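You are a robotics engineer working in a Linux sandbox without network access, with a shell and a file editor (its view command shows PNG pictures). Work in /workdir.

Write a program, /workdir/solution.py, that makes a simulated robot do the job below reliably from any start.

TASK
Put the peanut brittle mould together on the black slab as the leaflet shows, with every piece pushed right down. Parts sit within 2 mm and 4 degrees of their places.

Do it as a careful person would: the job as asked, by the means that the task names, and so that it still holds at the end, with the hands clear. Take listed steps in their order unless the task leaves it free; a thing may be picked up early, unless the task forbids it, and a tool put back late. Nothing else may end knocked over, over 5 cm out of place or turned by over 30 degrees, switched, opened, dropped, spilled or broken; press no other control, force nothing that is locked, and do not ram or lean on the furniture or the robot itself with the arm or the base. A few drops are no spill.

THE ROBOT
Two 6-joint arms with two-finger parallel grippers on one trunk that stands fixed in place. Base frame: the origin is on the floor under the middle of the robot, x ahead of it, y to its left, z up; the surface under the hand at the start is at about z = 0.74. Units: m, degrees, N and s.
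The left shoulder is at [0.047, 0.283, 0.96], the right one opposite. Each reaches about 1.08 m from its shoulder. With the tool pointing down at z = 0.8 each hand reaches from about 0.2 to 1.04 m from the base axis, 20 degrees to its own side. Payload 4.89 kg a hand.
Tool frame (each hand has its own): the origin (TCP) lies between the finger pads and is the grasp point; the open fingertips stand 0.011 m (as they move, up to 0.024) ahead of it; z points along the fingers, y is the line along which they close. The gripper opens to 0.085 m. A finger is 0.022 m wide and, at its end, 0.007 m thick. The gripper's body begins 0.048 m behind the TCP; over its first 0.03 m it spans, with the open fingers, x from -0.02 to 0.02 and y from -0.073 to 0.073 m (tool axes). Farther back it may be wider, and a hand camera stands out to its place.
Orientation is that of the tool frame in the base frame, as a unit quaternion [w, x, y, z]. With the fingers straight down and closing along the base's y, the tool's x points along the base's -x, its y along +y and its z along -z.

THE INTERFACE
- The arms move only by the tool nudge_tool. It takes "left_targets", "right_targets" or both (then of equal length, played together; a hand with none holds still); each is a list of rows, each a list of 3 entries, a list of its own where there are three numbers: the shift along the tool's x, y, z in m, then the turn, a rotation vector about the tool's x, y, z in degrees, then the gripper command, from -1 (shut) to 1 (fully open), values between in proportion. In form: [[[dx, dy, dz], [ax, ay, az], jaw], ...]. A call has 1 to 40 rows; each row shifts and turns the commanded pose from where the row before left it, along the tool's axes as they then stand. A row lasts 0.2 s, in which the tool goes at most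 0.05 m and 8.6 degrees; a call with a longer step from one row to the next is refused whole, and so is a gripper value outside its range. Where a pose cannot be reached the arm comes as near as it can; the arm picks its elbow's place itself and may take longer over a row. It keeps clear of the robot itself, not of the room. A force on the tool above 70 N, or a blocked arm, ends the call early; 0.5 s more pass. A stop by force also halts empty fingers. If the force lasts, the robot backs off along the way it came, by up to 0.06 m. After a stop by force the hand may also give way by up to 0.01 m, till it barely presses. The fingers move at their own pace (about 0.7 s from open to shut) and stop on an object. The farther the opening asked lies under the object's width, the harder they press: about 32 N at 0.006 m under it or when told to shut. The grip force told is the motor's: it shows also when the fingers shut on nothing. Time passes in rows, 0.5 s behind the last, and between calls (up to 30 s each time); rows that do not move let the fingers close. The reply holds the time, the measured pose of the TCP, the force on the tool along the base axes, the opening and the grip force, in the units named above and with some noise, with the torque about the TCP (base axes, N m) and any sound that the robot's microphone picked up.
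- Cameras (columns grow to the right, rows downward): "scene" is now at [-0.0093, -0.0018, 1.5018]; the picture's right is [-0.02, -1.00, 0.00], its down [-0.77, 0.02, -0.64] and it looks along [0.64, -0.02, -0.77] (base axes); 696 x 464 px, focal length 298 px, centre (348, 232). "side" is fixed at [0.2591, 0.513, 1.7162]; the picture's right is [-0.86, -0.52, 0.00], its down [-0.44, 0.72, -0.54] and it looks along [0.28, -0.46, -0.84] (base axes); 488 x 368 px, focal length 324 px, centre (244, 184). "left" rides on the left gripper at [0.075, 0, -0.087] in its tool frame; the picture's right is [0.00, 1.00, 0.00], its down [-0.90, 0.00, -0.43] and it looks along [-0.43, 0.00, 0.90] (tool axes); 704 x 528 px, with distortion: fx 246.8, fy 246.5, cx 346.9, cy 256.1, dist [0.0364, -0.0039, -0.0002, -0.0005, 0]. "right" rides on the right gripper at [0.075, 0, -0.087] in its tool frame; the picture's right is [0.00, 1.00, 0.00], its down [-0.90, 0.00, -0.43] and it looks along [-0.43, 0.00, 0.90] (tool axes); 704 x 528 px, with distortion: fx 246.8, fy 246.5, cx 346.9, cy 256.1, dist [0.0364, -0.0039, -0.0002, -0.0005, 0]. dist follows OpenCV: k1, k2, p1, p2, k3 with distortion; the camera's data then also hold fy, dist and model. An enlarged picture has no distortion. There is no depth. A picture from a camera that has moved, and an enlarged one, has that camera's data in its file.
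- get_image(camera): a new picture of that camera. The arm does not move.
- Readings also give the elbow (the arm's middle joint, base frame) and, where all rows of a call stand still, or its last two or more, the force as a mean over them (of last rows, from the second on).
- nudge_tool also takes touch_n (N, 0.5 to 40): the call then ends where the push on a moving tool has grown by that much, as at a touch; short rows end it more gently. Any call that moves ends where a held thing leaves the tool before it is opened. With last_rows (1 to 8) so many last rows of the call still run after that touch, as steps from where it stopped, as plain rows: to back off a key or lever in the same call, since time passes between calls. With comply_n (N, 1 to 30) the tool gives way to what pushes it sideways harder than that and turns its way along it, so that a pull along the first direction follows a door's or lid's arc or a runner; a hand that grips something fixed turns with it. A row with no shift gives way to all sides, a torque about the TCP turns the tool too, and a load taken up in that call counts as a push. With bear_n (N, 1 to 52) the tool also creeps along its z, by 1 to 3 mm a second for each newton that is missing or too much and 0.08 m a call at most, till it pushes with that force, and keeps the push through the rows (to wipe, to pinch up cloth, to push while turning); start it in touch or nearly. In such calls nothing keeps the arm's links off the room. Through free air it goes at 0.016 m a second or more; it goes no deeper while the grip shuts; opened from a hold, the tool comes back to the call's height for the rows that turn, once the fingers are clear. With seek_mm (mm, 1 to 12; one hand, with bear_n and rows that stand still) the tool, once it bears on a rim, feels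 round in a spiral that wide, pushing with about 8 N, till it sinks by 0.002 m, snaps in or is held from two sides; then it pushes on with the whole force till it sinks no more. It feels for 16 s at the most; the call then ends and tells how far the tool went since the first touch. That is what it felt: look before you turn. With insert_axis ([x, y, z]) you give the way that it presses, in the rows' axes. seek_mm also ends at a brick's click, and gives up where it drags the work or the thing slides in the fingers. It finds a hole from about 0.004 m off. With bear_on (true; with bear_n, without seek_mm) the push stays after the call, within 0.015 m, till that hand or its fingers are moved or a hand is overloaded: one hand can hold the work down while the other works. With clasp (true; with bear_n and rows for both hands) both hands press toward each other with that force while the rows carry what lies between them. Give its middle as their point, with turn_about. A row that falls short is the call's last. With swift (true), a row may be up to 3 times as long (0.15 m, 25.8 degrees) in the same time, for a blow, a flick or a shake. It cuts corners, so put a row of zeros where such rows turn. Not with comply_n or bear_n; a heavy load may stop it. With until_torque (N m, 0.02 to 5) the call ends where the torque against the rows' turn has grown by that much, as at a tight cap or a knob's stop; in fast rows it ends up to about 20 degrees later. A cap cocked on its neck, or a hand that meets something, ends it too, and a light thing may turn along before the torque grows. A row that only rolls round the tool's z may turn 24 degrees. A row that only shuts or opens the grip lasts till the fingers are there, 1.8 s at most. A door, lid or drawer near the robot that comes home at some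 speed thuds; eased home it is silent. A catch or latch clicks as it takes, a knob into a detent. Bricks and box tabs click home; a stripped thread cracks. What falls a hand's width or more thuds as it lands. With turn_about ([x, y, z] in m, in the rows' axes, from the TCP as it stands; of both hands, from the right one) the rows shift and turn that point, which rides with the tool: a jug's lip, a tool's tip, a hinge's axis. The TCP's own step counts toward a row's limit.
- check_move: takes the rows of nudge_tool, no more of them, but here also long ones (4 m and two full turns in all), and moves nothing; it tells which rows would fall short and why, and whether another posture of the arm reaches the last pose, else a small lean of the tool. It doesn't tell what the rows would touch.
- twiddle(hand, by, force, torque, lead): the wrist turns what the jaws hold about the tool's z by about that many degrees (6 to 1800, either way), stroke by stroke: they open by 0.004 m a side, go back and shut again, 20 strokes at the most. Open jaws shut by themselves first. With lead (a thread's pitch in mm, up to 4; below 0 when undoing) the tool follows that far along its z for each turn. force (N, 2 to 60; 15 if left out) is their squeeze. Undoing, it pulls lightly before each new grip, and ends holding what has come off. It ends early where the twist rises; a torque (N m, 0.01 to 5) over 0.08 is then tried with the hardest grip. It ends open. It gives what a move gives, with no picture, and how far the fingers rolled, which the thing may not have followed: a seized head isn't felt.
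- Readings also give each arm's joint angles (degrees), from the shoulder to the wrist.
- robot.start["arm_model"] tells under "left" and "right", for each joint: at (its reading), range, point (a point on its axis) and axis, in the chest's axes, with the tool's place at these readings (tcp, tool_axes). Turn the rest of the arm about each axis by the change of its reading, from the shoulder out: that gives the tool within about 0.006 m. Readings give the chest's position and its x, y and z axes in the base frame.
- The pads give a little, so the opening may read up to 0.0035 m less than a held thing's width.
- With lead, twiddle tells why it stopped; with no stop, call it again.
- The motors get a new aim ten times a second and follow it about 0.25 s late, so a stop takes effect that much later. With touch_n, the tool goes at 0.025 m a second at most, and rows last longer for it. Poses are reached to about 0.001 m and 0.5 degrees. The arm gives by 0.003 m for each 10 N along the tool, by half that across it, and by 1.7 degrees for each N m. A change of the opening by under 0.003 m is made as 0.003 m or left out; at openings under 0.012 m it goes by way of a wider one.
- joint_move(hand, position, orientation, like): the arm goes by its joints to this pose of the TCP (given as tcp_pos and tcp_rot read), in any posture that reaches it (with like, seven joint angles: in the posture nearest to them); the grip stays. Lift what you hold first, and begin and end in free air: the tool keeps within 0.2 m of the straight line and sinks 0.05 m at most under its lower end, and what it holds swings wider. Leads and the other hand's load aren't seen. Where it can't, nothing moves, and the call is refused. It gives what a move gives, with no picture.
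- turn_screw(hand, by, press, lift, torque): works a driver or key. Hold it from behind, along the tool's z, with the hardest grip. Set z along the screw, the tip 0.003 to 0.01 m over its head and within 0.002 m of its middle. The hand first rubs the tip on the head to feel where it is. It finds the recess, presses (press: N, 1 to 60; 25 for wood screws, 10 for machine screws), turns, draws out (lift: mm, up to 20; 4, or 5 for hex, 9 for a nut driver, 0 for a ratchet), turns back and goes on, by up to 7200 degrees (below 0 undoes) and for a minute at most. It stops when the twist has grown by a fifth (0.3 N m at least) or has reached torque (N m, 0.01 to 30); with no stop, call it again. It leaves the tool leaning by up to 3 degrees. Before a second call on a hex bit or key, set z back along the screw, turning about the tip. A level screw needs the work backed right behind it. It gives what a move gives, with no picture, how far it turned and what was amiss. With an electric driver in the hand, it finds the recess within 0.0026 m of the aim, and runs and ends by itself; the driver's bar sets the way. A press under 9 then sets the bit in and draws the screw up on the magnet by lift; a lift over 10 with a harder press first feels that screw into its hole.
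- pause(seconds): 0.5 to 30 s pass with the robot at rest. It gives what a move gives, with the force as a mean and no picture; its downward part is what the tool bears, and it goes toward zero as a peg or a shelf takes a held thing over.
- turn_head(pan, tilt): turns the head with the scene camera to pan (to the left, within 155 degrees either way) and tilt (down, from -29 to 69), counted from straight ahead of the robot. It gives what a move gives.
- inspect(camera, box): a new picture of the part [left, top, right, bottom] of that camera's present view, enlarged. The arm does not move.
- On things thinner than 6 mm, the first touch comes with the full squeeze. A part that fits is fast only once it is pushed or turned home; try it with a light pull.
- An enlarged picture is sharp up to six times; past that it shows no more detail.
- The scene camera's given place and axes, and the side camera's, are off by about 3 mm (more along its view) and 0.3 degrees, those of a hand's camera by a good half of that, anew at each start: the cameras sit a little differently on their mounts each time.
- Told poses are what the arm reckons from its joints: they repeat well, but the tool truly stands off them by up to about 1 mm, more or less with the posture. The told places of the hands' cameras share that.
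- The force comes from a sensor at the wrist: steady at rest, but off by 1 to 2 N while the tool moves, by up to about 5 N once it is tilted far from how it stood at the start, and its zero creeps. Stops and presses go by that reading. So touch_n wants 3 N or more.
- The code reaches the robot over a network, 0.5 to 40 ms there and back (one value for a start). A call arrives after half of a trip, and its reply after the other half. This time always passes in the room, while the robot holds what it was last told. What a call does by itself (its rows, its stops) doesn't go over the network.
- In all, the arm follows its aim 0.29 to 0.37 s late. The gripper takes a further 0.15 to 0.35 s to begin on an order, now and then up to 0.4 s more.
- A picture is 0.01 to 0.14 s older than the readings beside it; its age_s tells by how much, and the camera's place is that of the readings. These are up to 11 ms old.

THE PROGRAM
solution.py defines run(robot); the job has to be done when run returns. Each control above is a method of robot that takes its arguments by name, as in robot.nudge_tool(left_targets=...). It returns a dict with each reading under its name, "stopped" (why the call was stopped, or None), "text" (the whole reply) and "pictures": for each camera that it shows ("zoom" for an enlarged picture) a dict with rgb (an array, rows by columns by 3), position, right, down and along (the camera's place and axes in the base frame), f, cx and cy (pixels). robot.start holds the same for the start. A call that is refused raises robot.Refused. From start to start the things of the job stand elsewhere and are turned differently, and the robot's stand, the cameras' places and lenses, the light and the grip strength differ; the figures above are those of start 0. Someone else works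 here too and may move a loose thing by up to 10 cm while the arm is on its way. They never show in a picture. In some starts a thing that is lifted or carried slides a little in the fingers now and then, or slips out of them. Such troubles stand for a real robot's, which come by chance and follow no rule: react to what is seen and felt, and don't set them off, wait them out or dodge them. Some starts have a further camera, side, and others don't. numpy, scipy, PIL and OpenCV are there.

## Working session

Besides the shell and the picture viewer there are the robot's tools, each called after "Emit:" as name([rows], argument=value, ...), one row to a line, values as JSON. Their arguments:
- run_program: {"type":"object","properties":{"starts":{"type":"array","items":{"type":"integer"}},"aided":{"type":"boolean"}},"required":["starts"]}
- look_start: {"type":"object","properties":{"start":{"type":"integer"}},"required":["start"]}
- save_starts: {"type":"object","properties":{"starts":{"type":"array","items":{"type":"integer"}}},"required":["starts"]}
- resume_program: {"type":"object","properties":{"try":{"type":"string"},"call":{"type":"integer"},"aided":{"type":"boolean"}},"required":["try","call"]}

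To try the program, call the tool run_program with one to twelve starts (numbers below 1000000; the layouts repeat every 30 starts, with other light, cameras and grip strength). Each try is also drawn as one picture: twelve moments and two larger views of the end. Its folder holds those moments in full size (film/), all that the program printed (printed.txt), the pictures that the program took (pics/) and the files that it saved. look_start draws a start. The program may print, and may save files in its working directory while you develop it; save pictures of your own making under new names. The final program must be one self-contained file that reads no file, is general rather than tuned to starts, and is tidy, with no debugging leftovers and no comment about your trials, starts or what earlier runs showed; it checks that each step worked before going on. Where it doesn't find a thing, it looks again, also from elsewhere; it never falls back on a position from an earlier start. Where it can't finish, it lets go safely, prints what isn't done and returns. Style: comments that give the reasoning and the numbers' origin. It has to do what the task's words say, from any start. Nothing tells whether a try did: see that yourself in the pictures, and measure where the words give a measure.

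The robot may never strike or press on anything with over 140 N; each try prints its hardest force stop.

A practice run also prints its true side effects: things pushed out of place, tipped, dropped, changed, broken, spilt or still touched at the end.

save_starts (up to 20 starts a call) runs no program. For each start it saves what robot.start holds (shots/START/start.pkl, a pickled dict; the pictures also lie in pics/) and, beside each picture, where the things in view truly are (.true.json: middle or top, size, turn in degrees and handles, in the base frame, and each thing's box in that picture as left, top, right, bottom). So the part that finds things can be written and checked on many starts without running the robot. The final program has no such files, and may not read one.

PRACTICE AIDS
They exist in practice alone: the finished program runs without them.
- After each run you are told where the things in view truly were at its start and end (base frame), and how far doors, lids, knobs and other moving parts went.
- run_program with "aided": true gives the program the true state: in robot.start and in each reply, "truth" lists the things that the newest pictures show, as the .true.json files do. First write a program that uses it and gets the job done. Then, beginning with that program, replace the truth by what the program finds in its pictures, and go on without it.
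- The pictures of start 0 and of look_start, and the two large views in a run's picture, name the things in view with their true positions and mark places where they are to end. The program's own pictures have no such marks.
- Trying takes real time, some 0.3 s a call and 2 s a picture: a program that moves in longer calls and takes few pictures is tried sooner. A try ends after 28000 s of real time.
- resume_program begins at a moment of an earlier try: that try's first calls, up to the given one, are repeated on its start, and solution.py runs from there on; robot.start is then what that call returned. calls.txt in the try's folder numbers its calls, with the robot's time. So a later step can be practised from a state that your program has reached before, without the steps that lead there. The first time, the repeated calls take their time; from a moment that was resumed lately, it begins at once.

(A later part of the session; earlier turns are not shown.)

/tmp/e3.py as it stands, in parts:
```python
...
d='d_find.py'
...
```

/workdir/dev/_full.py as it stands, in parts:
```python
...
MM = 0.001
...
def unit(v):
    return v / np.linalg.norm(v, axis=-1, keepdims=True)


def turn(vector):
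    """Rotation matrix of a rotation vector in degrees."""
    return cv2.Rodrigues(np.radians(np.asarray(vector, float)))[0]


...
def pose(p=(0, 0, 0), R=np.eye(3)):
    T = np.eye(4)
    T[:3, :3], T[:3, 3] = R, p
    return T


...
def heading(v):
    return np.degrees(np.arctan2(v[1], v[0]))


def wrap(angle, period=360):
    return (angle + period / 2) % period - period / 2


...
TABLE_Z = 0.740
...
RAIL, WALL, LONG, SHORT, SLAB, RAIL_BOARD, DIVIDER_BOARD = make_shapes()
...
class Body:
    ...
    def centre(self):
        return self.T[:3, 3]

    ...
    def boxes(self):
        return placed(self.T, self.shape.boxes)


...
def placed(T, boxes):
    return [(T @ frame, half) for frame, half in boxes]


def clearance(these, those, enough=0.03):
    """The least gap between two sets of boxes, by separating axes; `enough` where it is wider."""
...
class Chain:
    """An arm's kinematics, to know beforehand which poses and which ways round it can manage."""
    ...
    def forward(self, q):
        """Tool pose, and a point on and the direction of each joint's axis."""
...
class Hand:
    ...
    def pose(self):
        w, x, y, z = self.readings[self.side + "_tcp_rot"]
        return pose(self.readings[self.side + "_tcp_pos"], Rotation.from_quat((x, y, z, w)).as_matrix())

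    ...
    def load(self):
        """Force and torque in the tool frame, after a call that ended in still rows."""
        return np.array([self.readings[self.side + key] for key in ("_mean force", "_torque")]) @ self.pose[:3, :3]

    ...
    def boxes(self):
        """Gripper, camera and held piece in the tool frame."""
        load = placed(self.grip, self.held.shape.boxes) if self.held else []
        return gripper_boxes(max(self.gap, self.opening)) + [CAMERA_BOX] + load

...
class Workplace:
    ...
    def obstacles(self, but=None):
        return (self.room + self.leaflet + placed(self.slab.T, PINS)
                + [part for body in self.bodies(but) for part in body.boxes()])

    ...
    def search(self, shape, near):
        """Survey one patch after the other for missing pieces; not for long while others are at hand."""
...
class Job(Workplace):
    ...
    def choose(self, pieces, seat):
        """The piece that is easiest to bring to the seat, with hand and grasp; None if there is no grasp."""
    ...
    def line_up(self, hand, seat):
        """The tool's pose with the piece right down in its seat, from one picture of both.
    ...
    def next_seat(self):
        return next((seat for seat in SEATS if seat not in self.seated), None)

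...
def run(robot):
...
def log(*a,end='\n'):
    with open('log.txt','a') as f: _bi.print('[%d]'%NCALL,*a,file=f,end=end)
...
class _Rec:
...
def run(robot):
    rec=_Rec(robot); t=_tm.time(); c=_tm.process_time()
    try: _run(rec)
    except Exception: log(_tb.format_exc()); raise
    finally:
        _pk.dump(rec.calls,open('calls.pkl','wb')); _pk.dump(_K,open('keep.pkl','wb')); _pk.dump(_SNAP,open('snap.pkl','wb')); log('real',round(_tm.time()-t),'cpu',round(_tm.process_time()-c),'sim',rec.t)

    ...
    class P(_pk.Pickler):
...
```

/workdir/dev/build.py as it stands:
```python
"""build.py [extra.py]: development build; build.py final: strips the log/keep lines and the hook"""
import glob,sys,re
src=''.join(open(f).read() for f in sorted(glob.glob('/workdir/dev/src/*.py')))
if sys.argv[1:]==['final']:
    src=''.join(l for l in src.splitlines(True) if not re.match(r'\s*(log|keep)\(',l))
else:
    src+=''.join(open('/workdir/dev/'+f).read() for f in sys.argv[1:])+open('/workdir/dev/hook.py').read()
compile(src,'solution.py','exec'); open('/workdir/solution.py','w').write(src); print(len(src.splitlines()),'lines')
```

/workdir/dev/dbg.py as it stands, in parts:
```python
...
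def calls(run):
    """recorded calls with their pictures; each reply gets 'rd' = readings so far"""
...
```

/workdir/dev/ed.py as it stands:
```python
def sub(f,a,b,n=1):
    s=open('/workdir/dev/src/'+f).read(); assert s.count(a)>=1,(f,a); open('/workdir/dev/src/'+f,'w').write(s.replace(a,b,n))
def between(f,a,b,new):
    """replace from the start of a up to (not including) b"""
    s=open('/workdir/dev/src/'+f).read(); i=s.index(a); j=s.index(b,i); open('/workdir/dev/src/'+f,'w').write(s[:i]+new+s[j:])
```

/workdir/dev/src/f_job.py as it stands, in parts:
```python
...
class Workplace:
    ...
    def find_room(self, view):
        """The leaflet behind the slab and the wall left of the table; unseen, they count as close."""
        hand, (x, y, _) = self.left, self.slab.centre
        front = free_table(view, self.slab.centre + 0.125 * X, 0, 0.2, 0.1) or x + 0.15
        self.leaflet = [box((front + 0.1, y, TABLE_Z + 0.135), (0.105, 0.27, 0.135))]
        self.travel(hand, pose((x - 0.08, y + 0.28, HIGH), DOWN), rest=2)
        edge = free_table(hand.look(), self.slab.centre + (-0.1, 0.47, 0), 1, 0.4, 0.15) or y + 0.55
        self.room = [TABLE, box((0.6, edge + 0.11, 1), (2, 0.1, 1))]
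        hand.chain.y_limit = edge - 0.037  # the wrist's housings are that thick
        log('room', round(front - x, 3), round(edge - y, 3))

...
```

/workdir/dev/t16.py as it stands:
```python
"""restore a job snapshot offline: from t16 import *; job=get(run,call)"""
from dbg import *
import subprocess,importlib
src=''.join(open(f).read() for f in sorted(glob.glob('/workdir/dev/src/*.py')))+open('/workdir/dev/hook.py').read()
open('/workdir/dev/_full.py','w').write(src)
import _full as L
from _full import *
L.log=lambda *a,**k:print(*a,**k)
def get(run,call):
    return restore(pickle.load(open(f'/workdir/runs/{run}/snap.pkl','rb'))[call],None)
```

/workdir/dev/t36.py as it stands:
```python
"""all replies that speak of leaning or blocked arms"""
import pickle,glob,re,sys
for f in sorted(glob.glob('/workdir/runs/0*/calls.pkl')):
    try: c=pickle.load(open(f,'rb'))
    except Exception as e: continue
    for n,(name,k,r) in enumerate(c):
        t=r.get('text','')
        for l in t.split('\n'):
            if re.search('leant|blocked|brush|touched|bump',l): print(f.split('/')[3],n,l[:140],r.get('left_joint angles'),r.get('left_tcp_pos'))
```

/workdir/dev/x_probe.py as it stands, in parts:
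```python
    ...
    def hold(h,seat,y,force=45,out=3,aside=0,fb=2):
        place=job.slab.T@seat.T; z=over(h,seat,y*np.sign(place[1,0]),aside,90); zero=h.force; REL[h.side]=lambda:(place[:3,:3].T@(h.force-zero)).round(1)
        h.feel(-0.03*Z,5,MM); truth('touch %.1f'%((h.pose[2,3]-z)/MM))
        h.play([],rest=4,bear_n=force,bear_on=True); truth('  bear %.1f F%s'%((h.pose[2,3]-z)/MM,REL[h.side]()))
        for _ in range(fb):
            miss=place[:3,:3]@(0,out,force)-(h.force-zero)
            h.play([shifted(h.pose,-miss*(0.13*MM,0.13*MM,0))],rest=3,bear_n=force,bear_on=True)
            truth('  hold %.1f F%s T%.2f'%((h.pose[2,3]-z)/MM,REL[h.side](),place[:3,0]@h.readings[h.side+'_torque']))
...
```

```bash
cd /workdir/dev; cat > t37.py <<'E'
from t16 import *
np.set_printoptions(suppress=True,linewidth=170,precision=1)
EDGE={0:630,1:680,2:730,3:730,4:580,5:580,6:680,7:730,8:680,9:680,10:680,11:680,12:730,13:630,14:680,15:580,16:730,17:730,18:730,19:630}
rows=[]
for f in sorted(glob.glob('/workdir/runs/0*/calls.pkl')):
    try: c=pickle.load(open(f,'rb'))
    except Exception: continue
    s=c[0][2]; name=f.split('/')[3]; lay=int(re.search(r'start(\d+)',name).group(1))%30 if (re:=__import__('re')) else 0
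    if 'arm_model' not in s: continue
    ch=Chain(s['arm_model']['left'],pose(s['chest position'],np.array(s['chest axes']).T)); last=None
    for n,(_,k,r) in enumerate(c):
        if 'left_joint angles' not in r: continue
        q=np.array(r['left_joint angles'])[ch.used]
        lean=re.search(r'left forearm leant on something, up to (\d+)',r.get('text',''))
        if not lean and (q[0]>-8 or (last is not None and np.abs(q-last).max()<.3)): continue
        last=q; T,P,A=ch.forward(q); d=EDGE[lay]-P[3,1]*1e3
        if lean or d<56: rows.append((d,name,n,q.tolist(),lean and lean.group(1),(P[3]*1e3).round().tolist(),round(abs(A[3,1]),2),unit(P[3]-P[2]).round(2).tolist()))
for r in sorted(rows)[:60]: print('%.1f'%r[0],*r[1:])
E
python3 t37.py
```

```text
39.6 005_start4 10 [-14.8, 14.4, 80.1, 87.4, 81.7, -16.4] 54 [541.0, 540.0, 1341.0] 0.97 [0.96, 0.25, -0.08]
40.3 056_start78 69 [-38.8, 30.4, 114.8, 146.2, 90.5, -59.2] 30 [406.0, 690.0, 1004.0] 0.78 [0.44, 0.36, -0.82]
40.6 056_start78 68 [-38.8, 30.5, 114.9, 146.6, 90.5, -59.2] 18 [406.0, 689.0, 1003.0] 0.78 [0.44, 0.36, -0.82]
40.7 005_start0 10 [-21.2, 13.0, 81.8, 89.3, 83.3, -22.2] 53 [516.0, 589.0, 1341.0] 0.93 [0.93, 0.36, -0.08]
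40.9 056_start78 70 [-38.7, 23.2, 113.0, 137.1, 90.6, -59.2] 40 [407.0, 689.0, 1067.0] 0.78 [0.54, 0.43, -0.72]
41.3 013_start0 1 [-22.9, 16.2, 106.0, 94.8, 55.3, -35.9] 61 [478.0, 589.0, 1159.0] 0.92 [0.78, 0.33, -0.53]
41.4 056_start78 67 [-38.7, 26.2, 114.1, 141.6, 90.5, -59.2] 21 [406.0, 689.0, 1040.0] 0.78 [0.5, 0.4, -0.77]
42.7 041_start14 67 [-26.2, 35.8, 103.2, 139.7, 91.1, -26.2] None [516.0, 637.0, 1009.0] 0.9 [0.59, 0.29, -0.75]
43.0 041_start14 66 [-26.2, 33.7, 102.9, 137.3, 91.1, -26.2] None [516.0, 637.0, 1029.0] 0.9 [0.62, 0.3, -0.73]
43.4 056_start78 65 [-38.7, 25.8, 114.6, 142.1, 90.7, -59.5] None [404.0, 687.0, 1040.0] 0.78 [0.5, 0.4, -0.77]
44.6 055_start60 67 [-20.6, 22.0, 101.0, 121.5, 83.7, -38.7] None [519.0, 585.0, 1140.0] 0.94 [0.78, 0.3, -0.54]
45.3 041_start14 64 [-25.8, 32.3, 102.1, 134.8, 91.7, -26.2] None [519.0, 635.0, 1045.0] 0.9 [0.64, 0.31, -0.7]
45.8 041_start14 62 [-25.9, 24.6, 98.8, 123.9, 91.2, -26.3] None [516.0, 634.0, 1131.0] 0.9 [0.75, 0.36, -0.55]
46.3 056_start92 18 [-31.1, 17.9, 75.8, 84.0, 78.8, -33.1] None [510.0, 684.0, 1339.0] 0.86 [0.85, 0.52, -0.06]
46.4 053_start32 18 [-31.0, 18.1, 75.6, 84.1, 79.2, -33.1] None [512.0, 684.0, 1338.0] 0.86 [0.86, 0.51, -0.06]
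46.5 043_start32 18 [-30.9, 18.3, 75.4, 84.0, 79.0, -33.0] None [514.0, 684.0, 1338.0] 0.86 [0.86, 0.51, -0.06]
46.7 056_start78 63 [-38.2, 17.1, 110.8, 129.6, 91.4, -58.5] None [406.0, 683.0, 1125.0] 0.79 [0.62, 0.49, -0.61]
47.1 056_start90 68 [-19.7, 23.6, 98.4, 120.1, 83.9, -38.3] None [535.0, 583.0, 1142.0] 0.94 [0.8, 0.29, -0.53]
47.6 043_start30 84 [-20.2, 22.2, 100.7, 121.3, 84.2, -38.6] None [522.0, 582.0, 1140.0] 0.94 [0.79, 0.29, -0.54]
47.8 036_start2 18 [-31.0, 17.8, 76.3, 84.5, 79.2, -33.2] None [510.0, 682.0, 1337.0] 0.86 [0.86, 0.51, -0.07]
48.2 041_start14 56 [-26.8, 13.5, 88.1, 107.3, 81.9, -26.7] None [494.0, 632.0, 1294.0] 0.89 [0.87, 0.44, -0.2]
48.2 039_start2 18 [-30.9, 17.9, 76.2, 84.5, 79.2, -33.1] None [511.0, 682.0, 1336.0] 0.86 [0.86, 0.51, -0.07]
48.6 053_start30 50 [-20.1, 22.0, 100.7, 121.3, 84.6, -38.5] None [522.0, 581.0, 1142.0] 0.94 [0.79, 0.29, -0.54]
48.7 031_start0 45 [-20.0, 22.5, 100.6, 121.7, 84.3, -38.6] None [524.0, 581.0, 1139.0] 0.94 [0.79, 0.29, -0.55]
49.4 016_start0 65 [-20.0, 22.1, 100.8, 121.9, 84.3, -38.3] None [522.0, 581.0, 1141.0] 0.94 [0.79, 0.29, -0.54]
49.4 012_start0 5 [-32.0, 1.9, 128.1, 103.6, 66.2, -40.9] 65 [330.0, 581.0, 1133.0] 0.85 [0.65, 0.41, -0.64]
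49.7 011_start0 45 [-19.9, 22.2, 100.5, 121.5, 84.5, -38.2] None [524.0, 580.0, 1142.0] 0.94 [0.79, 0.29, -0.54]
49.9 011_start0 131 [-18.1, 20.5, 77.7, 88.3, 83.3, -19.7] None [572.0, 580.0, 1302.0] 0.95 [0.94, 0.31, -0.14]
49.9 012_start0 1 [-33.2, 0.2, 129.5, 104.5, 66.2, -41.9] 49 [317.0, 580.0, 1135.0] 0.84 [0.64, 0.42, -0.64]
50.2 054_start34 18 [-14.6, 9.9, 87.1, 93.1, 80.0, -15.7] None [509.0, 530.0, 1331.0] 0.97 [0.96, 0.25, -0.12]
50.7 016_start0 155 [-18.0, 20.5, 77.5, 88.3, 83.7, -19.2] None [573.0, 579.0, 1303.0] 0.95 [0.94, 0.31, -0.14]
50.9 053_start34 18 [-14.5, 9.9, 87.0, 92.9, 80.1, -15.4] None [509.0, 529.0, 1332.0] 0.97 [0.96, 0.25, -0.12]
51.3 008_start4 31 [-12.5, 19.5, 75.4, 85.1, 83.7, -13.7] None [581.0, 529.0, 1327.0] 0.98 [0.97, 0.22, -0.09]
51.5 039_start4 18 [-14.4, 9.9, 86.9, 93.0, 80.0, -15.6] None [509.0, 528.0, 1332.0] 0.97 [0.96, 0.25, -0.12]
51.5 011_start0 175 [-15.7, 31.1, 62.8, 77.3, 85.9, -17.3] None [650.0, 578.0, 1297.0] 0.96 [0.96, 0.27, -0.07]
51.8 008_start1 31 [-24.2, 18.3, 77.1, 83.7, 86.7, -25.2] None [541.0, 628.0, 1327.0] 0.91 [0.91, 0.41, -0.09]
51.8 041_start10 18 [-26.3, 12.8, 82.9, 89.7, 81.3, -27.4] None [497.0, 628.0, 1335.0] 0.9 [0.89, 0.44, -0.1]
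52.1 056_start91 18 [-28.3, 8.4, 88.0, 89.6, 81.9, -29.4] None [461.0, 628.0, 1337.0] 0.88 [0.87, 0.47, -0.11]
52.3 053_start31 811 [-22.2, 24.8, 72.2, 80.5, 86.1, -23.7] None [588.0, 628.0, 1298.0] 0.93 [0.92, 0.37, -0.12]
52.3 036_start4 18 [-14.3, 9.9, 86.8, 92.9, 80.4, -15.1] None [509.0, 528.0, 1333.0] 0.97 [0.96, 0.25, -0.12]
52.4 055_start60 69 [-19.5, 29.4, 104.5, 132.0, 83.9, -37.6] None [525.0, 578.0, 1058.0] 0.94 [0.68, 0.24, -0.69]
52.6 055_start70 18 [-26.2, 12.8, 82.9, 89.5, 81.6, -27.5] None [497.0, 627.0, 1336.0] 0.9 [0.89, 0.44, -0.1]
52.8 053_start40 18 [-26.2, 12.7, 83.2, 89.8, 81.5, -27.3] None [497.0, 627.0, 1334.0] 0.9 [0.89, 0.44, -0.1]
52.9 056_start75 50 [-13.3, 22.6, 99.5, 118.7, 84.4, -2.1] None [544.0, 527.0, 1144.0] 0.97 [0.82, 0.19, -0.53]
52.9 054_start33 18 [-24.8, 33.8, 52.7, 81.4, 80.1, -26.1] None [633.0, 677.0, 1337.0] 0.91 [0.91, 0.42, 0.06]
53.1 055_start64 18 [-14.3, 9.7, 87.2, 92.9, 80.2, -15.3] None [508.0, 527.0, 1332.0] 0.97 [0.96, 0.25, -0.12]
53.2 056_start74 18 [-23.9, 18.4, 75.6, 88.5, 80.7, -25.1] None [543.0, 627.0, 1336.0] 0.91 [0.91, 0.4, -0.07]
53.3 054_start40 18 [-26.1, 12.8, 83.2, 89.8, 81.6, -27.3] None [498.0, 627.0, 1333.0] 0.9 [0.89, 0.44, -0.1]
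53.7 043_start33 18 [-24.7, 33.9, 52.6, 81.3, 80.2, -26.1] None [634.0, 676.0, 1337.0] 0.91 [0.91, 0.42, 0.06]
54.1 056_start79 50 [-18.4, 24.9, 96.3, 120.7, 85.1, -42.5] None [550.0, 576.0, 1142.0] 0.95 [0.81, 0.27, -0.52]
54.1 041_start8 18 [-26.1, 12.5, 83.2, 89.6, 81.5, -27.7] None [496.0, 626.0, 1336.0] 0.9 [0.89, 0.44, -0.1]
54.1 053_start38 18 [-26.0, 12.8, 83.2, 89.5, 81.3, -27.1] None [498.0, 626.0, 1334.0] 0.9 [0.89, 0.44, -0.1]
54.2 056_start90 70 [-19.0, 30.2, 103.2, 131.9, 83.7, -37.2] None [534.0, 576.0, 1058.0] 0.95 [0.69, 0.24, -0.69]
54.2 053_start33 18 [-24.7, 33.7, 52.7, 81.4, 80.4, -25.7] None [633.0, 676.0, 1338.0] 0.91 [0.91, 0.42, 0.06]
54.3 031_start1 18 [-27.8, 8.8, 87.7, 89.5, 81.7, -29.2] None [465.0, 626.0, 1336.0] 0.88 [0.88, 0.46, -0.11]
54.3 043_start30 86 [-19.3, 29.5, 104.5, 131.9, 84.4, -37.3] None [526.0, 576.0, 1057.0] 0.94 [0.68, 0.24, -0.69]
54.4 039_start3 18 [-24.7, 33.6, 53.9, 82.5, 80.2, -25.7] None [632.0, 676.0, 1331.0] 0.91 [0.91, 0.42, 0.04]
54.5 055_start68 18 [-25.9, 12.9, 83.5, 90.1, 81.4, -26.9] None [499.0, 625.0, 1331.0] 0.9 [0.89, 0.43, -0.11]
54.7 041_start10 759 [-23.9, 18.6, 80.3, 93.0, 86.1, -24.4] None [541.0, 625.0, 1302.0] 0.91 [0.9, 0.4, -0.15]
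54.8 011_start0 49 [-19.3, 30.7, 105.2, 134.4, 84.0, -37.7] None [525.0, 575.0, 1044.0] 0.94 [0.66, 0.23, -0.72]
```

```bash
cd /workdir/dev; python3 - <<'E'
from ed import *
sub('f_job.py',"edge - 0.037  # the wrist's housings are that thick","edge - 0.046  # the wrist's housing, and 4 mm for the error in the edge")
E
cat > t38.py <<'E'
"""all recorded left-hand choices, with the limit at the wall moved in"""
import os; os.environ['OMP_NUM_THREADS']=os.environ['OPENBLAS_NUM_THREADS']='1'
from t16 import *
import re,multiprocessing as mp
L.log=lambda *a,**k:None
def work(run):
    out=[]
    for m in re.finditer(r'^\[(\d+)\] choose left (rail|long)[^\[]*\[ *([\d.]+) +([\d.-]+).*cost ([\d.]+) hold (.*)',open(f'/workdir/runs/{run}/log.txt').read(),re.M):
        job=get(run,int(m.group(1))); 
        if job.left.chain.y_limit-float(m.group(4))/1e3>.19: continue
        job.left.chain.y_limit-=.009; job.botched=[]; seat=job.next_seat()
        c=job.choose([p for p in job.loose if p.shape is seat.shape],seat)
        out.append('%s %s d=%.0f was %s %s now %s'%(run,m.group(1),job.left.chain.y_limit*1e3+46-float(m.group(4)),m.group(5),m.group(6)[:42],c and (round(c[2].cost,1),(c[2].hold[:3,3]*1e3).round().tolist(),c[2].hold[:3,2].round(2).tolist())))
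    return out
for r in mp.Pool(2).map(work,[r.split('/')[-1] for r in sorted(glob.glob('/workdir/runs/05[356]*'))],1): print(*r,sep='\n',end='\n' if r else '')
E
python3 t38.py
```

```text
053_start30 49 d=171 was 4.6 [  0.   0. -19.] [0. 0. 1.] 0.036 False now (np.float64(0.7), [0.0, 2.0, -19.0], [0.0, -0.09, 1.0])
053_start30 68 d=220 was 4.0 [ 0.  0. 19.] [ 0.  0. -1.] 0.036 False now (np.float64(0.4), [0.0, 0.0, 19.0], [0.0, 0.0, -1.0])
053_start32 82 d=203 was 4.4 [ 0.  0. 19.] [ 0.  0. -1.] 0.036 False now (np.float64(0.4), [0.0, 0.0, 19.0], [0.0, 0.0, -1.0])
053_start33 72 d=191 was 4.5 [  0.   0. -19.] [0. 0. 1.] 0.036 False now (np.float64(0.4), [0.0, 0.0, -19.0], [0.0, 0.0, 1.0])
053_start34 49 d=139 was 10.1 [-46.  19.   0.] [ 0. -1.  0.] 0.044 False now (np.float64(5.4), [-46.0, 19.0, 0.0], [0.0, -1.0, 0.0])
053_start35 49 d=208 was 4.3 [ 0.  0. 19.] [ 0.  0. -1.] 0.036 False now (np.float64(0.4), [0.0, 0.0, 19.0], [0.0, 0.0, -1.0])
053_start36 49 d=152 was 4.9 [ 0.  0. 19.] [ 0.  0. -1.] 0.036 False now (np.float64(0.4), [0.0, 0.0, 19.0], [0.0, 0.0, -1.0])
053_start36 68 d=205 was 4.4 [ 0.  0. 19.] [ 0.  0. -1.] 0.036 False now (np.float64(0.4), [0.0, 0.0, 19.0], [0.0, 0.0, -1.0])
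053_start38 49 d=216 was 4.3 [ 0.  0. 19.] [ 0.  0. -1.] 0.036 False now (np.float64(0.4), [0.0, 0.0, 19.0], [0.0, 0.0, -1.0])
053_start40 49 d=169 was 4.6 [  0.   0. -19.] [0. 0. 1.] 0.036 False now (np.float64(0.4), [0.0, 0.0, -19.0], [0.0, 0.0, 1.0])
053_start42 36 d=144 was 4.9 [  0.   0. -19.] [0. 0. 1.] 0.036 False now (np.float64(0.4), [0.0, 0.0, -19.0], [0.0, 0.0, 1.0])
053_start42 55 d=200 was 4.4 [ 0.  0. 19.] [ 0.  0. -1.] 0.036 False now (np.float64(0.4), [0.0, 0.0, 19.0], [0.0, 0.0, -1.0])
053_start44 49 d=161 was 9.8 [-46. -19.   0.] [0. 1. 0.] 0.044 False now (np.float64(5.4), [-46.0, -19.0, 0.0], [0.0, 1.0, 0.0])
055_start60 66 d=172 was 4.6 [  0.   0. -19.] [0. 0. 1.] 0.036 False now (np.float64(0.7), [0.0, 2.0, -19.0], [0.0, -0.09, 1.0])
055_start62 49 d=202 was 4.5 [ 0.  0. 19.] [ 0.  0. -1.] 0.036 False now (np.float64(0.4), [0.0, 0.0, 19.0], [0.0, 0.0, -1.0])
055_start63 50 d=190 was 4.5 [  0.   0. -19.] [0. 0. 1.] 0.036 False now (np.float64(0.4), [0.0, 0.0, -19.0], [0.0, 0.0, 1.0])
055_start64 49 d=141 was 10.1 [-46.  19.   0.] [ 0. -1.  0.] 0.044 False now (np.float64(5.4), [-46.0, 19.0, 0.0], [0.0, -1.0, 0.0])
055_start65 49 d=208 was 4.3 [ 0.  0. 19.] [ 0.  0. -1.] 0.036 False now (np.float64(0.4), [0.0, 0.0, 19.0], [0.0, 0.0, -1.0])
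055_start66 49 d=152 was 4.9 [ 0.  0. 19.] [ 0.  0. -1.] 0.036 False now (np.float64(0.4), [0.0, 0.0, 19.0], [0.0, 0.0, -1.0])
055_start68 49 d=214 was 4.3 [ 0.  0. 19.] [ 0.  0. -1.] 0.036 False now (np.float64(0.4), [0.0, 0.0, 19.0], [0.0, 0.0, -1.0])
055_start69 67 d=147 was 4.9 [  0.   0. -19.] [0. 0. 1.] 0.036 False now (np.float64(0.4), [0.0, 0.0, -19.0], [0.0, 0.0, 1.0])
055_start70 49 d=170 was 4.6 [  0.   0. -19.] [0. 0. 1.] 0.036 False now (np.float64(0.4), [0.0, 0.0, -19.0], [0.0, 0.0, 1.0])
055_start71 36 d=175 was 4.5 [  0.   0. -19.] [0. 0. 1.] 0.036 False now (np.float64(0.4), [0.0, 0.0, -19.0], [0.0, 0.0, 1.0])
056_start71 49 d=175 was 4.4 [ 0.  0. 19.] [ 0.  0. -1.] 0.036 False now (np.float64(0.4), [0.0, 0.0, 19.0], [0.0, 0.0, -1.0])
056_start72 49 d=145 was 4.9 [  0.   0. -19.] [0. 0. 1.] 0.036 False now (np.float64(0.4), [0.0, 0.0, -19.0], [0.0, 0.0, 1.0])
056_start73 49 d=145 was 5.0 [ 0.  0. 19.] [ 0.  0. -1.] 0.036 False now (np.float64(0.4), [0.0, 0.0, 19.0], [0.0, 0.0, -1.0])
056_start74 49 d=161 was 9.8 [ 46. -19.   0.] [0. 1. 0.] 0.044 False now (np.float64(5.4), [46.0, -19.0, 0.0], [0.0, 1.0, 0.0])
056_start75 49 d=195 was 4.5 [  0.   0. -19.] [0. 0. 1.] 0.036 False now (np.float64(0.6), [-10.0, 0.0, -19.0], [0.0, 0.0, 1.0])
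056_start76 49 d=175 was 4.6 [  0.   0. -19.] [0. 0. 1.] 0.036 False now (np.float64(0.4), [0.0, 0.0, -19.0], [0.0, 0.0, 1.0])
056_start77 49 d=150 was 4.8 [ 0.  0. 19.] [ 0.  0. -1.] 0.036 False now (np.float64(0.4), [0.0, 0.0, 19.0], [0.0, 0.0, -1.0])
056_start78 49 d=152 was 4.9 [  0.   0. -19.] [0. 0. 1.] 0.036 False now (np.float64(0.4), [0.0, 0.0, -19.0], [0.0, 0.0, 1.0])
056_start78 62 d=90 was 10.3 [ 46. -14.   0.] [0. 1. 0.] 0.044 False now (np.float64(5.1), [-46.0, -14.0, 0.0], [0.0, 1.0, 0.0])
056_start79 49 d=174 was 4.5 [  0.   0. -19.] [0. 0. 1.] 0.036 False now (np.float64(0.6), [10.0, 0.0, -19.0], [0.0, 0.0, 1.0])
056_start90 67 d=171 was 4.7 [ 10.   0. -19.] [0. 0. 1.] 0.036 False now (np.float64(0.7), [0.0, 2.0, -19.0], [0.0, -0.09, 1.0])
056_start92 49 d=202 was 4.5 [ 0.  0. 19.] [ 0.  0. -1.] 0.036 False now (np.float64(0.4), [0.0, 0.0, 19.0], [0.0, 0.0, -1.0])
```

```bash
cd /workdir/dev; cat > t39.py <<'E'
"""outer rail moved by up to 10 cm: is there a grasp?"""
import os; os.environ['OMP_NUM_THREADS']=os.environ['OPENBLAS_NUM_THREADS']='1'
from t16 import *
import re,multiprocessing as mp
L.log=lambda *a,**k:None
def work(run):
    out=[]; rng=np.random.default_rng(int(run[-2:]))
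    m=list(re.finditer(r'^\[(\d+)\] choose left rail',open(f'/workdir/runs/{run}/log.txt').read(),re.M))[1]
    for k in range(6):
        job=get(run,int(m.group(1))); job.left.chain.y_limit-=.009; job.botched=[]; seat=job.next_seat()
        p=max((p for p in job.loose if p.shape is RAIL),key=lambda p:p.centre[1]); T=p.T
        for _ in range(50):
            a=rng.uniform(20,160); r=rng.uniform(.05,.1); roll=rng.choice([0,0,90,-90])
            p.T=pose((*(T[:2,3]+r*turn(Z*a)[:2,0]),TABLE_Z+(.01 if roll else .014)),turn(Z*(heading(T[:3,0])+rng.uniform(-15,15)))@turn(X*roll))
            if clearance(placed(pose(MM*Z),p.boxes()),job.obstacles(but=p))>0: break
        else: continue
        t=time.process_time(); c=job.choose([p],seat)
        out.append('%s d=%.0f x=%.0f yaw %.0f roll %d %.1fs %s'%(run,job.left.chain.y_limit*1e3+46-p.centre[1]*1e3,p.centre[0]*1e3,wrap(heading(p.T[:3,0]),180),roll,time.process_time()-t,c and (c[0].side,float(round(c[2].cost,1)),(c[2].hold[:3,3]*1e3).round().tolist(),c[2].hold[:3,2].round(2).tolist())))
    return out
R=sum(mp.Pool(2).map(work,[r.split('/')[-1] for r in sorted(glob.glob('/workdir/runs/05[56]*'))],1),[])
R.sort(key=lambda r:float(r.split('d=')[1].split()[0])); print(len(R),sum(r.endswith('None') for r in R)); print(*R[:50],sep='\n')
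E
python3 t39.py; cd ..; grep -h -A12 "is not where it was" runs/0[45]*/log.txt | grep -E "TROUB|found|measure" | cut -c1-100 | head -60
```

```text
144 1
055_start69 d=56 x=643 yaw -3 roll -90 2.8s ('left', 8.5, [-46.0, -25.0, -7.0], [0.0, 0.97, 0.26])
055_start64 d=57 x=617 yaw -0 roll 0 3.5s None
056_start78 d=58 x=617 yaw -19 roll 0 0.8s ('left', 1.9, [-20.0, 3.0, 19.0], [0.0, -0.17, -0.98])
055_start66 d=60 x=573 yaw -11 roll 0 1.6s ('left', 3.2, [0.0, -5.0, 18.0], [0.0, 0.26, -0.97])
055_start69 d=61 x=591 yaw 2 roll 90 0.9s ('left', 6.6, [-46.0, 19.0, 3.0], [0.0, -0.98, -0.17])
055_start64 d=71 x=594 yaw 15 roll 90 2.2s ('left', 7.7, [-110.0, 19.0, 3.0], [0.0, -0.98, -0.17])
055_start69 d=72 x=623 yaw 2 roll -90 1.1s ('left', 6.6, [-46.0, -19.0, -3.0], [0.0, 0.98, 0.17])
056_start79 d=76 x=695 yaw -17 roll -90 2.5s ('left', 7.7, [110.0, -19.0, -3.0], [0.0, 0.98, 0.17])
056_start78 d=77 x=622 yaw -33 roll 90 0.2s ('left', 5.7, [-46.0, 19.0, -2.0], [0.0, -1.0, 0.09])
055_start66 d=80 x=578 yaw 9 roll 0 0.5s ('left', 1.3, [-35.0, -2.0, 19.0], [0.0, 0.09, -1.0])
056_start73 d=80 x=639 yaw 23 roll 0 1.7s ('left', 2.4, [-46.0, -3.0, 19.0], [0.0, 0.17, -0.98])
056_start74 d=80 x=656 yaw 1 roll -90 1.1s ('left', 6.6, [46.0, -19.0, 3.0], [0.0, 0.98, -0.17])
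056_start78 d=80 x=631 yaw -19 roll 90 0.3s ('left', 5.7, [-46.0, 19.0, -2.0], [0.0, -1.0, 0.09])
056_start73 d=81 x=705 yaw -5 roll 0 2.3s ('left', 3.2, [0.0, -5.0, 18.0], [0.0, 0.26, -0.97])
056_start78 d=81 x=540 yaw -26 roll 90 0.2s ('left', 5.4, [-46.0, 19.0, 0.0], [0.0, -1.0, 0.0])
056_start78 d=82 x=647 yaw -23 roll 90 0.3s ('left', 5.7, [-46.0, 19.0, -2.0], [0.0, -1.0, 0.09])
056_start72 d=83 x=585 yaw 34 roll 0 0.2s ('left', 0.8, [-27.0, 0.0, 19.0], [0.0, 0.0, -1.0])
056_start77 d=85 x=572 yaw 27 roll 90 0.2s ('left', 5.4, [-46.0, 19.0, 0.0], [0.0, -1.0, 0.0])
055_start64 d=86 x=612 yaw 11 roll 90 2.3s ('left', 7.3, [-90.0, 19.0, 3.0], [0.0, -0.98, -0.17])
056_start74 d=86 x=700 yaw -14 roll 90 1.3s ('left', 6.6, [-46.0, 19.0, -3.0], [0.0, -0.98, 0.17])
055_start70 d=87 x=683 yaw -1 roll 0 0.8s ('left', 1.6, [0.0, -3.0, 19.0], [0.0, 0.17, -0.98])
056_start78 d=87 x=634 yaw -25 roll 0 0.2s ('left', 0.7, [0.0, 2.0, 19.0], [0.0, -0.09, -1.0])
056_start72 d=88 x=665 yaw 40 roll 0 0.4s ('left', 1.0, [-35.0, 0.0, 19.0], [0.0, 0.0, -1.0])
055_start66 d=89 x=572 yaw -7 roll 0 0.3s ('left', 0.9, [-10.0, -2.0, 19.0], [0.0, 0.09, -1.0])
056_start77 d=89 x=470 yaw 27 roll 0 0.1s ('left', 0.4, [0.0, 0.0, 19.0], [0.0, 0.0, -1.0])
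056_start77 d=91 x=498 yaw 32 roll -90 0.2s ('left', 5.4, [-46.0, -19.0, 0.0], [0.0, 1.0, 0.0])
056_start79 d=91 x=745 yaw -17 roll -90 1.6s ('left', 6.8, [56.0, -19.0, -3.0], [0.0, 0.98, 0.17])
056_start90 d=91 x=689 yaw -21 roll 0 1.6s ('left', 2.2, [35.0, -3.0, 19.0], [0.0, 0.17, -0.98])
055_start63 d=92 x=651 yaw -25 roll -90 0.3s ('left', 5.7, [46.0, -19.0, -2.0], [0.0, 1.0, 0.09])
056_start72 d=93 x=721 yaw 32 roll 0 0.4s ('left', 1.0, [-20.0, -2.0, 19.0], [0.0, 0.09, -1.0])
055_start60 d=95 x=644 yaw -27 roll 0 1.4s ('left', 1.8, [10.0, -3.0, 19.0], [0.0, 0.17, -0.98])
055_start66 d=95 x=563 yaw 8 roll -90 0.2s ('left', 5.4, [-46.0, -19.0, 0.0], [0.0, 1.0, 0.0])
056_start77 d=95 x=533 yaw 33 roll -90 0.2s ('left', 5.4, [-46.0, -19.0, 0.0], [0.0, 1.0, 0.0])
055_start69 d=97 x=646 yaw 4 roll 90 0.3s ('left', 5.7, [-46.0, 19.0, 2.0], [0.0, -1.0, -0.09])
056_start90 d=97 x=688 yaw -21 roll 90 1.0s ('left', 6.4, [90.0, 19.0, 2.0], [0.0, -1.0, -0.09])
056_start75 d=98 x=672 yaw 14 roll -90 1.5s ('left', 6.8, [-56.0, -19.0, -3.0], [0.0, 0.98, 0.17])
055_start66 d=99 x=608 yaw -7 roll -90 0.3s ('left', 5.7, [46.0, -19.0, -2.0], [0.0, 1.0, 0.09])
055_start63 d=101 x=669 yaw -26 roll -90 0.2s ('left', 5.4, [46.0, -19.0, 0.0], [0.0, 1.0, 0.0])
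055_start69 d=102 x=609 yaw -19 roll -90 0.3s ('left', 5.7, [46.0, -19.0, -2.0], [0.0, 1.0, 0.09])
056_start76 d=102 x=630 yaw 4 roll 0 0.2s ('left', 0.7, [0.0, -2.0, 19.0], [0.0, 0.09, -1.0])
056_start73 d=104 x=698 yaw 15 roll 90 0.5s ('left', 5.8, [-56.0, 19.0, 2.0], [0.0, -1.0, -0.09])
056_start73 d=104 x=600 yaw 21 roll -90 0.3s ('left', 5.7, [-46.0, -19.0, -2.0], [0.0, 1.0, 0.09])
055_start64 d=105 x=562 yaw 8 roll 0 0.8s ('left', 1.6, [0.0, -3.0, 19.0], [0.0, 0.17, -0.98])
056_start73 d=105 x=671 yaw 19 roll 0 0.8s ('left', 1.5, [-46.0, -2.0, 19.0], [0.0, 0.09, -1.0])
055_start64 d=106 x=587 yaw 28 roll 0 0.8s ('left', 1.5, [-46.0, -2.0, 19.0], [0.0, 0.09, -1.0])
056_start77 d=106 x=516 yaw 34 roll 0 0.1s ('left', 0.4, [0.0, 0.0, 19.0], [0.0, 0.0, -1.0])
055_start64 d=107 x=559 yaw 22 roll 90 0.3s ('left', 5.7, [-46.0, 19.0, 2.0], [0.0, -1.0, -0.09])
055_start66 d=109 x=494 yaw 4 roll 90 0.2s ('left', 5.4, [-46.0, 19.0, 0.0], [0.0, -1.0, 0.0])
055_start70 d=109 x=618 yaw -23 roll 0 0.2s ('left', 0.7, [0.0, -2.0, 19.0], [0.0, 0.09, -1.0])
056_start73 d=110 x=686 yaw 3 roll 90 0.7s ('left', 6.1, [-72.0, 19.0, 2.0], [0.0, -1.0, -0.09])
[27] TROUBLE the rail is not where it was
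[36]    found rail          [622.1 425.9 763.4] yaw   -4.50 pitch  0.25 roll   0.24 10.3
[38]    measure [38] rail          [650.5 584.6 759.9] yaw   45.07 pitch -2.86 roll 179.01 moved [-0
[40]    measure [40] rail          [650.9 584.9 760.1] yaw   45.05 pitch -2.92 roll 179.03 moved [ 0
[52] TROUBLE the rail is not where it was
[61]    found rail          [708.  572.4 750.2] yaw  179.67 pitch  0.07 roll -91.60 11.0
[63]    measure [63] rail          [709. 573. 750.] yaw  179.72 pitch  0.21 roll -91.57 moved [-1.  
[65]    measure [65] rail          [709.  572.6 749.7] yaw  179.72 pitch  0.07 roll -91.59 moved [-0
[68] TROUBLE the left arm cannot reach [0.663 0.572 0.834]
[68] TROUBLE the left arm cannot reach [0.663 0.572 0.834]
[68] TROUBLE the left arm cannot reach [0.663 0.572 0.834]
[68] TROUBLE the left arm cannot reach [0.663 0.572 0.834]
[68] TROUBLE the left arm cannot reach [0.663 0.572 0.834]
[68] TROUBLE the left arm cannot reach [0.663 0.572 0.834]
[409] TROUBLE the long divider is not where it was
[418]    found long divider  [514.7  -5.1 742.7] yaw -178.41 pitch -0.02 roll  89.62 14.3
[418]    found long divider  [638.8  92.8 767.5] yaw  -84.37 pitch -0.35 roll  19.51 3.4
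[420]    measure [420] long divider  [514.4  -4.7 741.1] yaw -178.51 pitch -0.21 roll  89.55 moved [
[422]    measure [422] long divider  [514.4  -4.5 740.8] yaw -178.53 pitch -0.43 roll  89.59 moved [
[426] TROUBLE the fingers did not get the long divider
[435]    found long divider  [515.4  -8.5 742.3] yaw    1.34 pitch  0.03 roll -89.14 16.5
[437]    measure [437] long divider  [511.8  -6.8 741.1] yaw    1.37 pitch -0.29 roll -89.09 moved [
[439]    measure [439] long divider  [512.2  -7.2 741.1] yaw    1.37 pitch -0.45 roll -89.15 moved [
[495] TROUBLE the short divider is not where it was
[504]    found short divider [629.8 -76.4 758. ] yaw -178.66 pitch -0.35 roll  65.11 6.2
[506]    measure [506] short divider [631.2 -76.6 755.2] yaw -178.65 pitch -1.15 roll  64.76 moved [
[508]    measure [508] short divider [631.4 -76.8 755.7] yaw -178.64 pitch -0.93 roll  64.77 moved [
[516]    measure [516] short divider [509.4 132.4 840.4] yaw -178.62 pitch -0.48 roll -45.37 moved [
[518]    measure [518] short divider [509.5 132.2 840.3] yaw -178.76 pitch -0.35 roll -45.38 moved [
[27] TROUBLE the rail is not where it was
[36]    found rail          [679.3 408.7 763.3] yaw  175.66 pitch -0.26 roll -179.94 10.4
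[38]    measure [38] rail          [650.4 585.6 759.4] yaw   44.95 pitch -2.53 roll 178.91 moved [-0
[40]    measure [40] rail          [650.5 585.5 759.7] yaw   44.95 pitch -2.69 roll 178.91 moved [ 0
[46] TROUBLE dropped on purpose
[55]    found rail          [589.  528.7 762.2] yaw -152.49 pitch  3.81 roll   4.46 11.3
[57]    measure [57] rail          [588.2 529.3 762.9] yaw -152.49 pitch  3.79 roll   4.45 moved [ 0
[27] TROUBLE the rail is not where it was
[36]    found rail          [650.  410.8 763.3] yaw  178.74 pitch -0.22 roll 179.92 12.2
[38]    measure [38] rail          [665.5 490.1 763.7] yaw  179.87 pitch -0.11 roll  -0.83 moved [ 0
[40]    measure [40] rail          [665.3 490.3 763.7] yaw  179.88 pitch -0.15 roll  -0.81 moved [ 0
[27] TROUBLE the rail is not where it was
[36]    found rail          [678.2 416.8 762. ] yaw -178.37 pitch -0.07 roll -179.85 8.9
[36]    found long divider  [649.5 349.6 761.8] yaw -177.43 pitch -0.33 roll  -0.10 5.5
[36]    found long divider  [651.6 305.3 761.4] yaw -177.52 pitch  0.10 roll -179.58 4.2
[36]    found long divider  [648.5 308.6 770.4] yaw    2.53 pitch  0.15 roll  -0.37 3.4
[38]    measure [38] rail          [653.6 505.8 759.3] yaw   18.65 pitch -2.60 roll 173.22 moved [-0
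[40]    measure [40] rail          [654.1 505.9 759.5] yaw   18.67 pitch -2.58 roll 173.19 moved [ 0
[53] TROUBLE the rail is not where it was
[62]    found rail          [609.3 643.  751.7] yaw  159.59 pitch  0.03 roll -92.04 11.3
[64]    measure [64] rail          [609.  642.8 750.6] yaw  159.56 pitch -0.13 roll -92.01 moved [0.
[66]    measure [66] rail          [609.3 642.7 750.2] yaw  159.61 pitch -0.26 roll -92.01 moved [-0
[73]    measure [73] rail          [495.8 130.4 840.9] yaw -179.62 pitch  0.37 roll -45.20 moved [ 0
[75]    measure [75] rail          [496.1 130.1 840.8] yaw -179.70 pitch  0.28 roll -45.22 moved [-0
```

```bash
cd /workdir; cat dev/x_drop.py
```

```text
# ---- test only: let go of each piece once, somewhere on its way
_tv=Workplace.travel
_dropped=set()
def _travel(s,hand,*goals,rest=0):
    seat=s.next_seat()
    if not hasattr(_travel,'rng'):
        _travel.rng=np.random.default_rng(int(s.slab.centre[0]*1e4)+globals().get('SEED',0)); _travel.drop=_travel.rng.permutation(11)[:3]
    if hand.held and seat and seat not in _dropped and SEATS.index(seat) in _travel.drop:
        _dropped.add(seat)
        way=hand.plan([goals[0]]) and s.route(hand,goals[0])
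        if way:
            k=int(_travel.rng.uniform(0,1)*len(way)); way=way+[way[-1]]*4
            steps=[inverse(A)@B for A,B in zip([hand.pose]+way,way)]
            jaw=2*(hand.gap+0.006)/FULL_GAP-1
            rows=[[S[:3,3].tolist(),turn_of(S[:3,:3]).tolist(),jaw if i>=k-2 else -1] for i,S in enumerate(steps)][:k+4][:40]
            log('   DROP at row',k,'of',len(way)-4)
            piece,hand.held=hand.held,None
            hand.note(s.robot.nudge_tool(**{hand.side+'_targets':rows})); hand.set_opening(0)
            piece.T=hand.pose@hand.grip
            T=s.robot.calls[-1][2].get('truth',[])
            log('   FELL',*[(t['centre'],t['tilt'],t['yaw']) for t in T if t['name'].endswith(piece.shape.name) and (t['tilt']%180>5 or abs(t['centre'][2]-.764)>.003 and abs(t['centre'][2]-.772)>.001)])
            raise Trouble('dropped on purpose',piece.centre)
    return _tv(s,hand,*goals,rest=rest)
Workplace.travel=_travel
```

```bash
cd /workdir; echo "SEED=13" > dev/x_seed.py; python3 dev/build.py x_seed.py x_drop.py
```

```text
2071 lines
```

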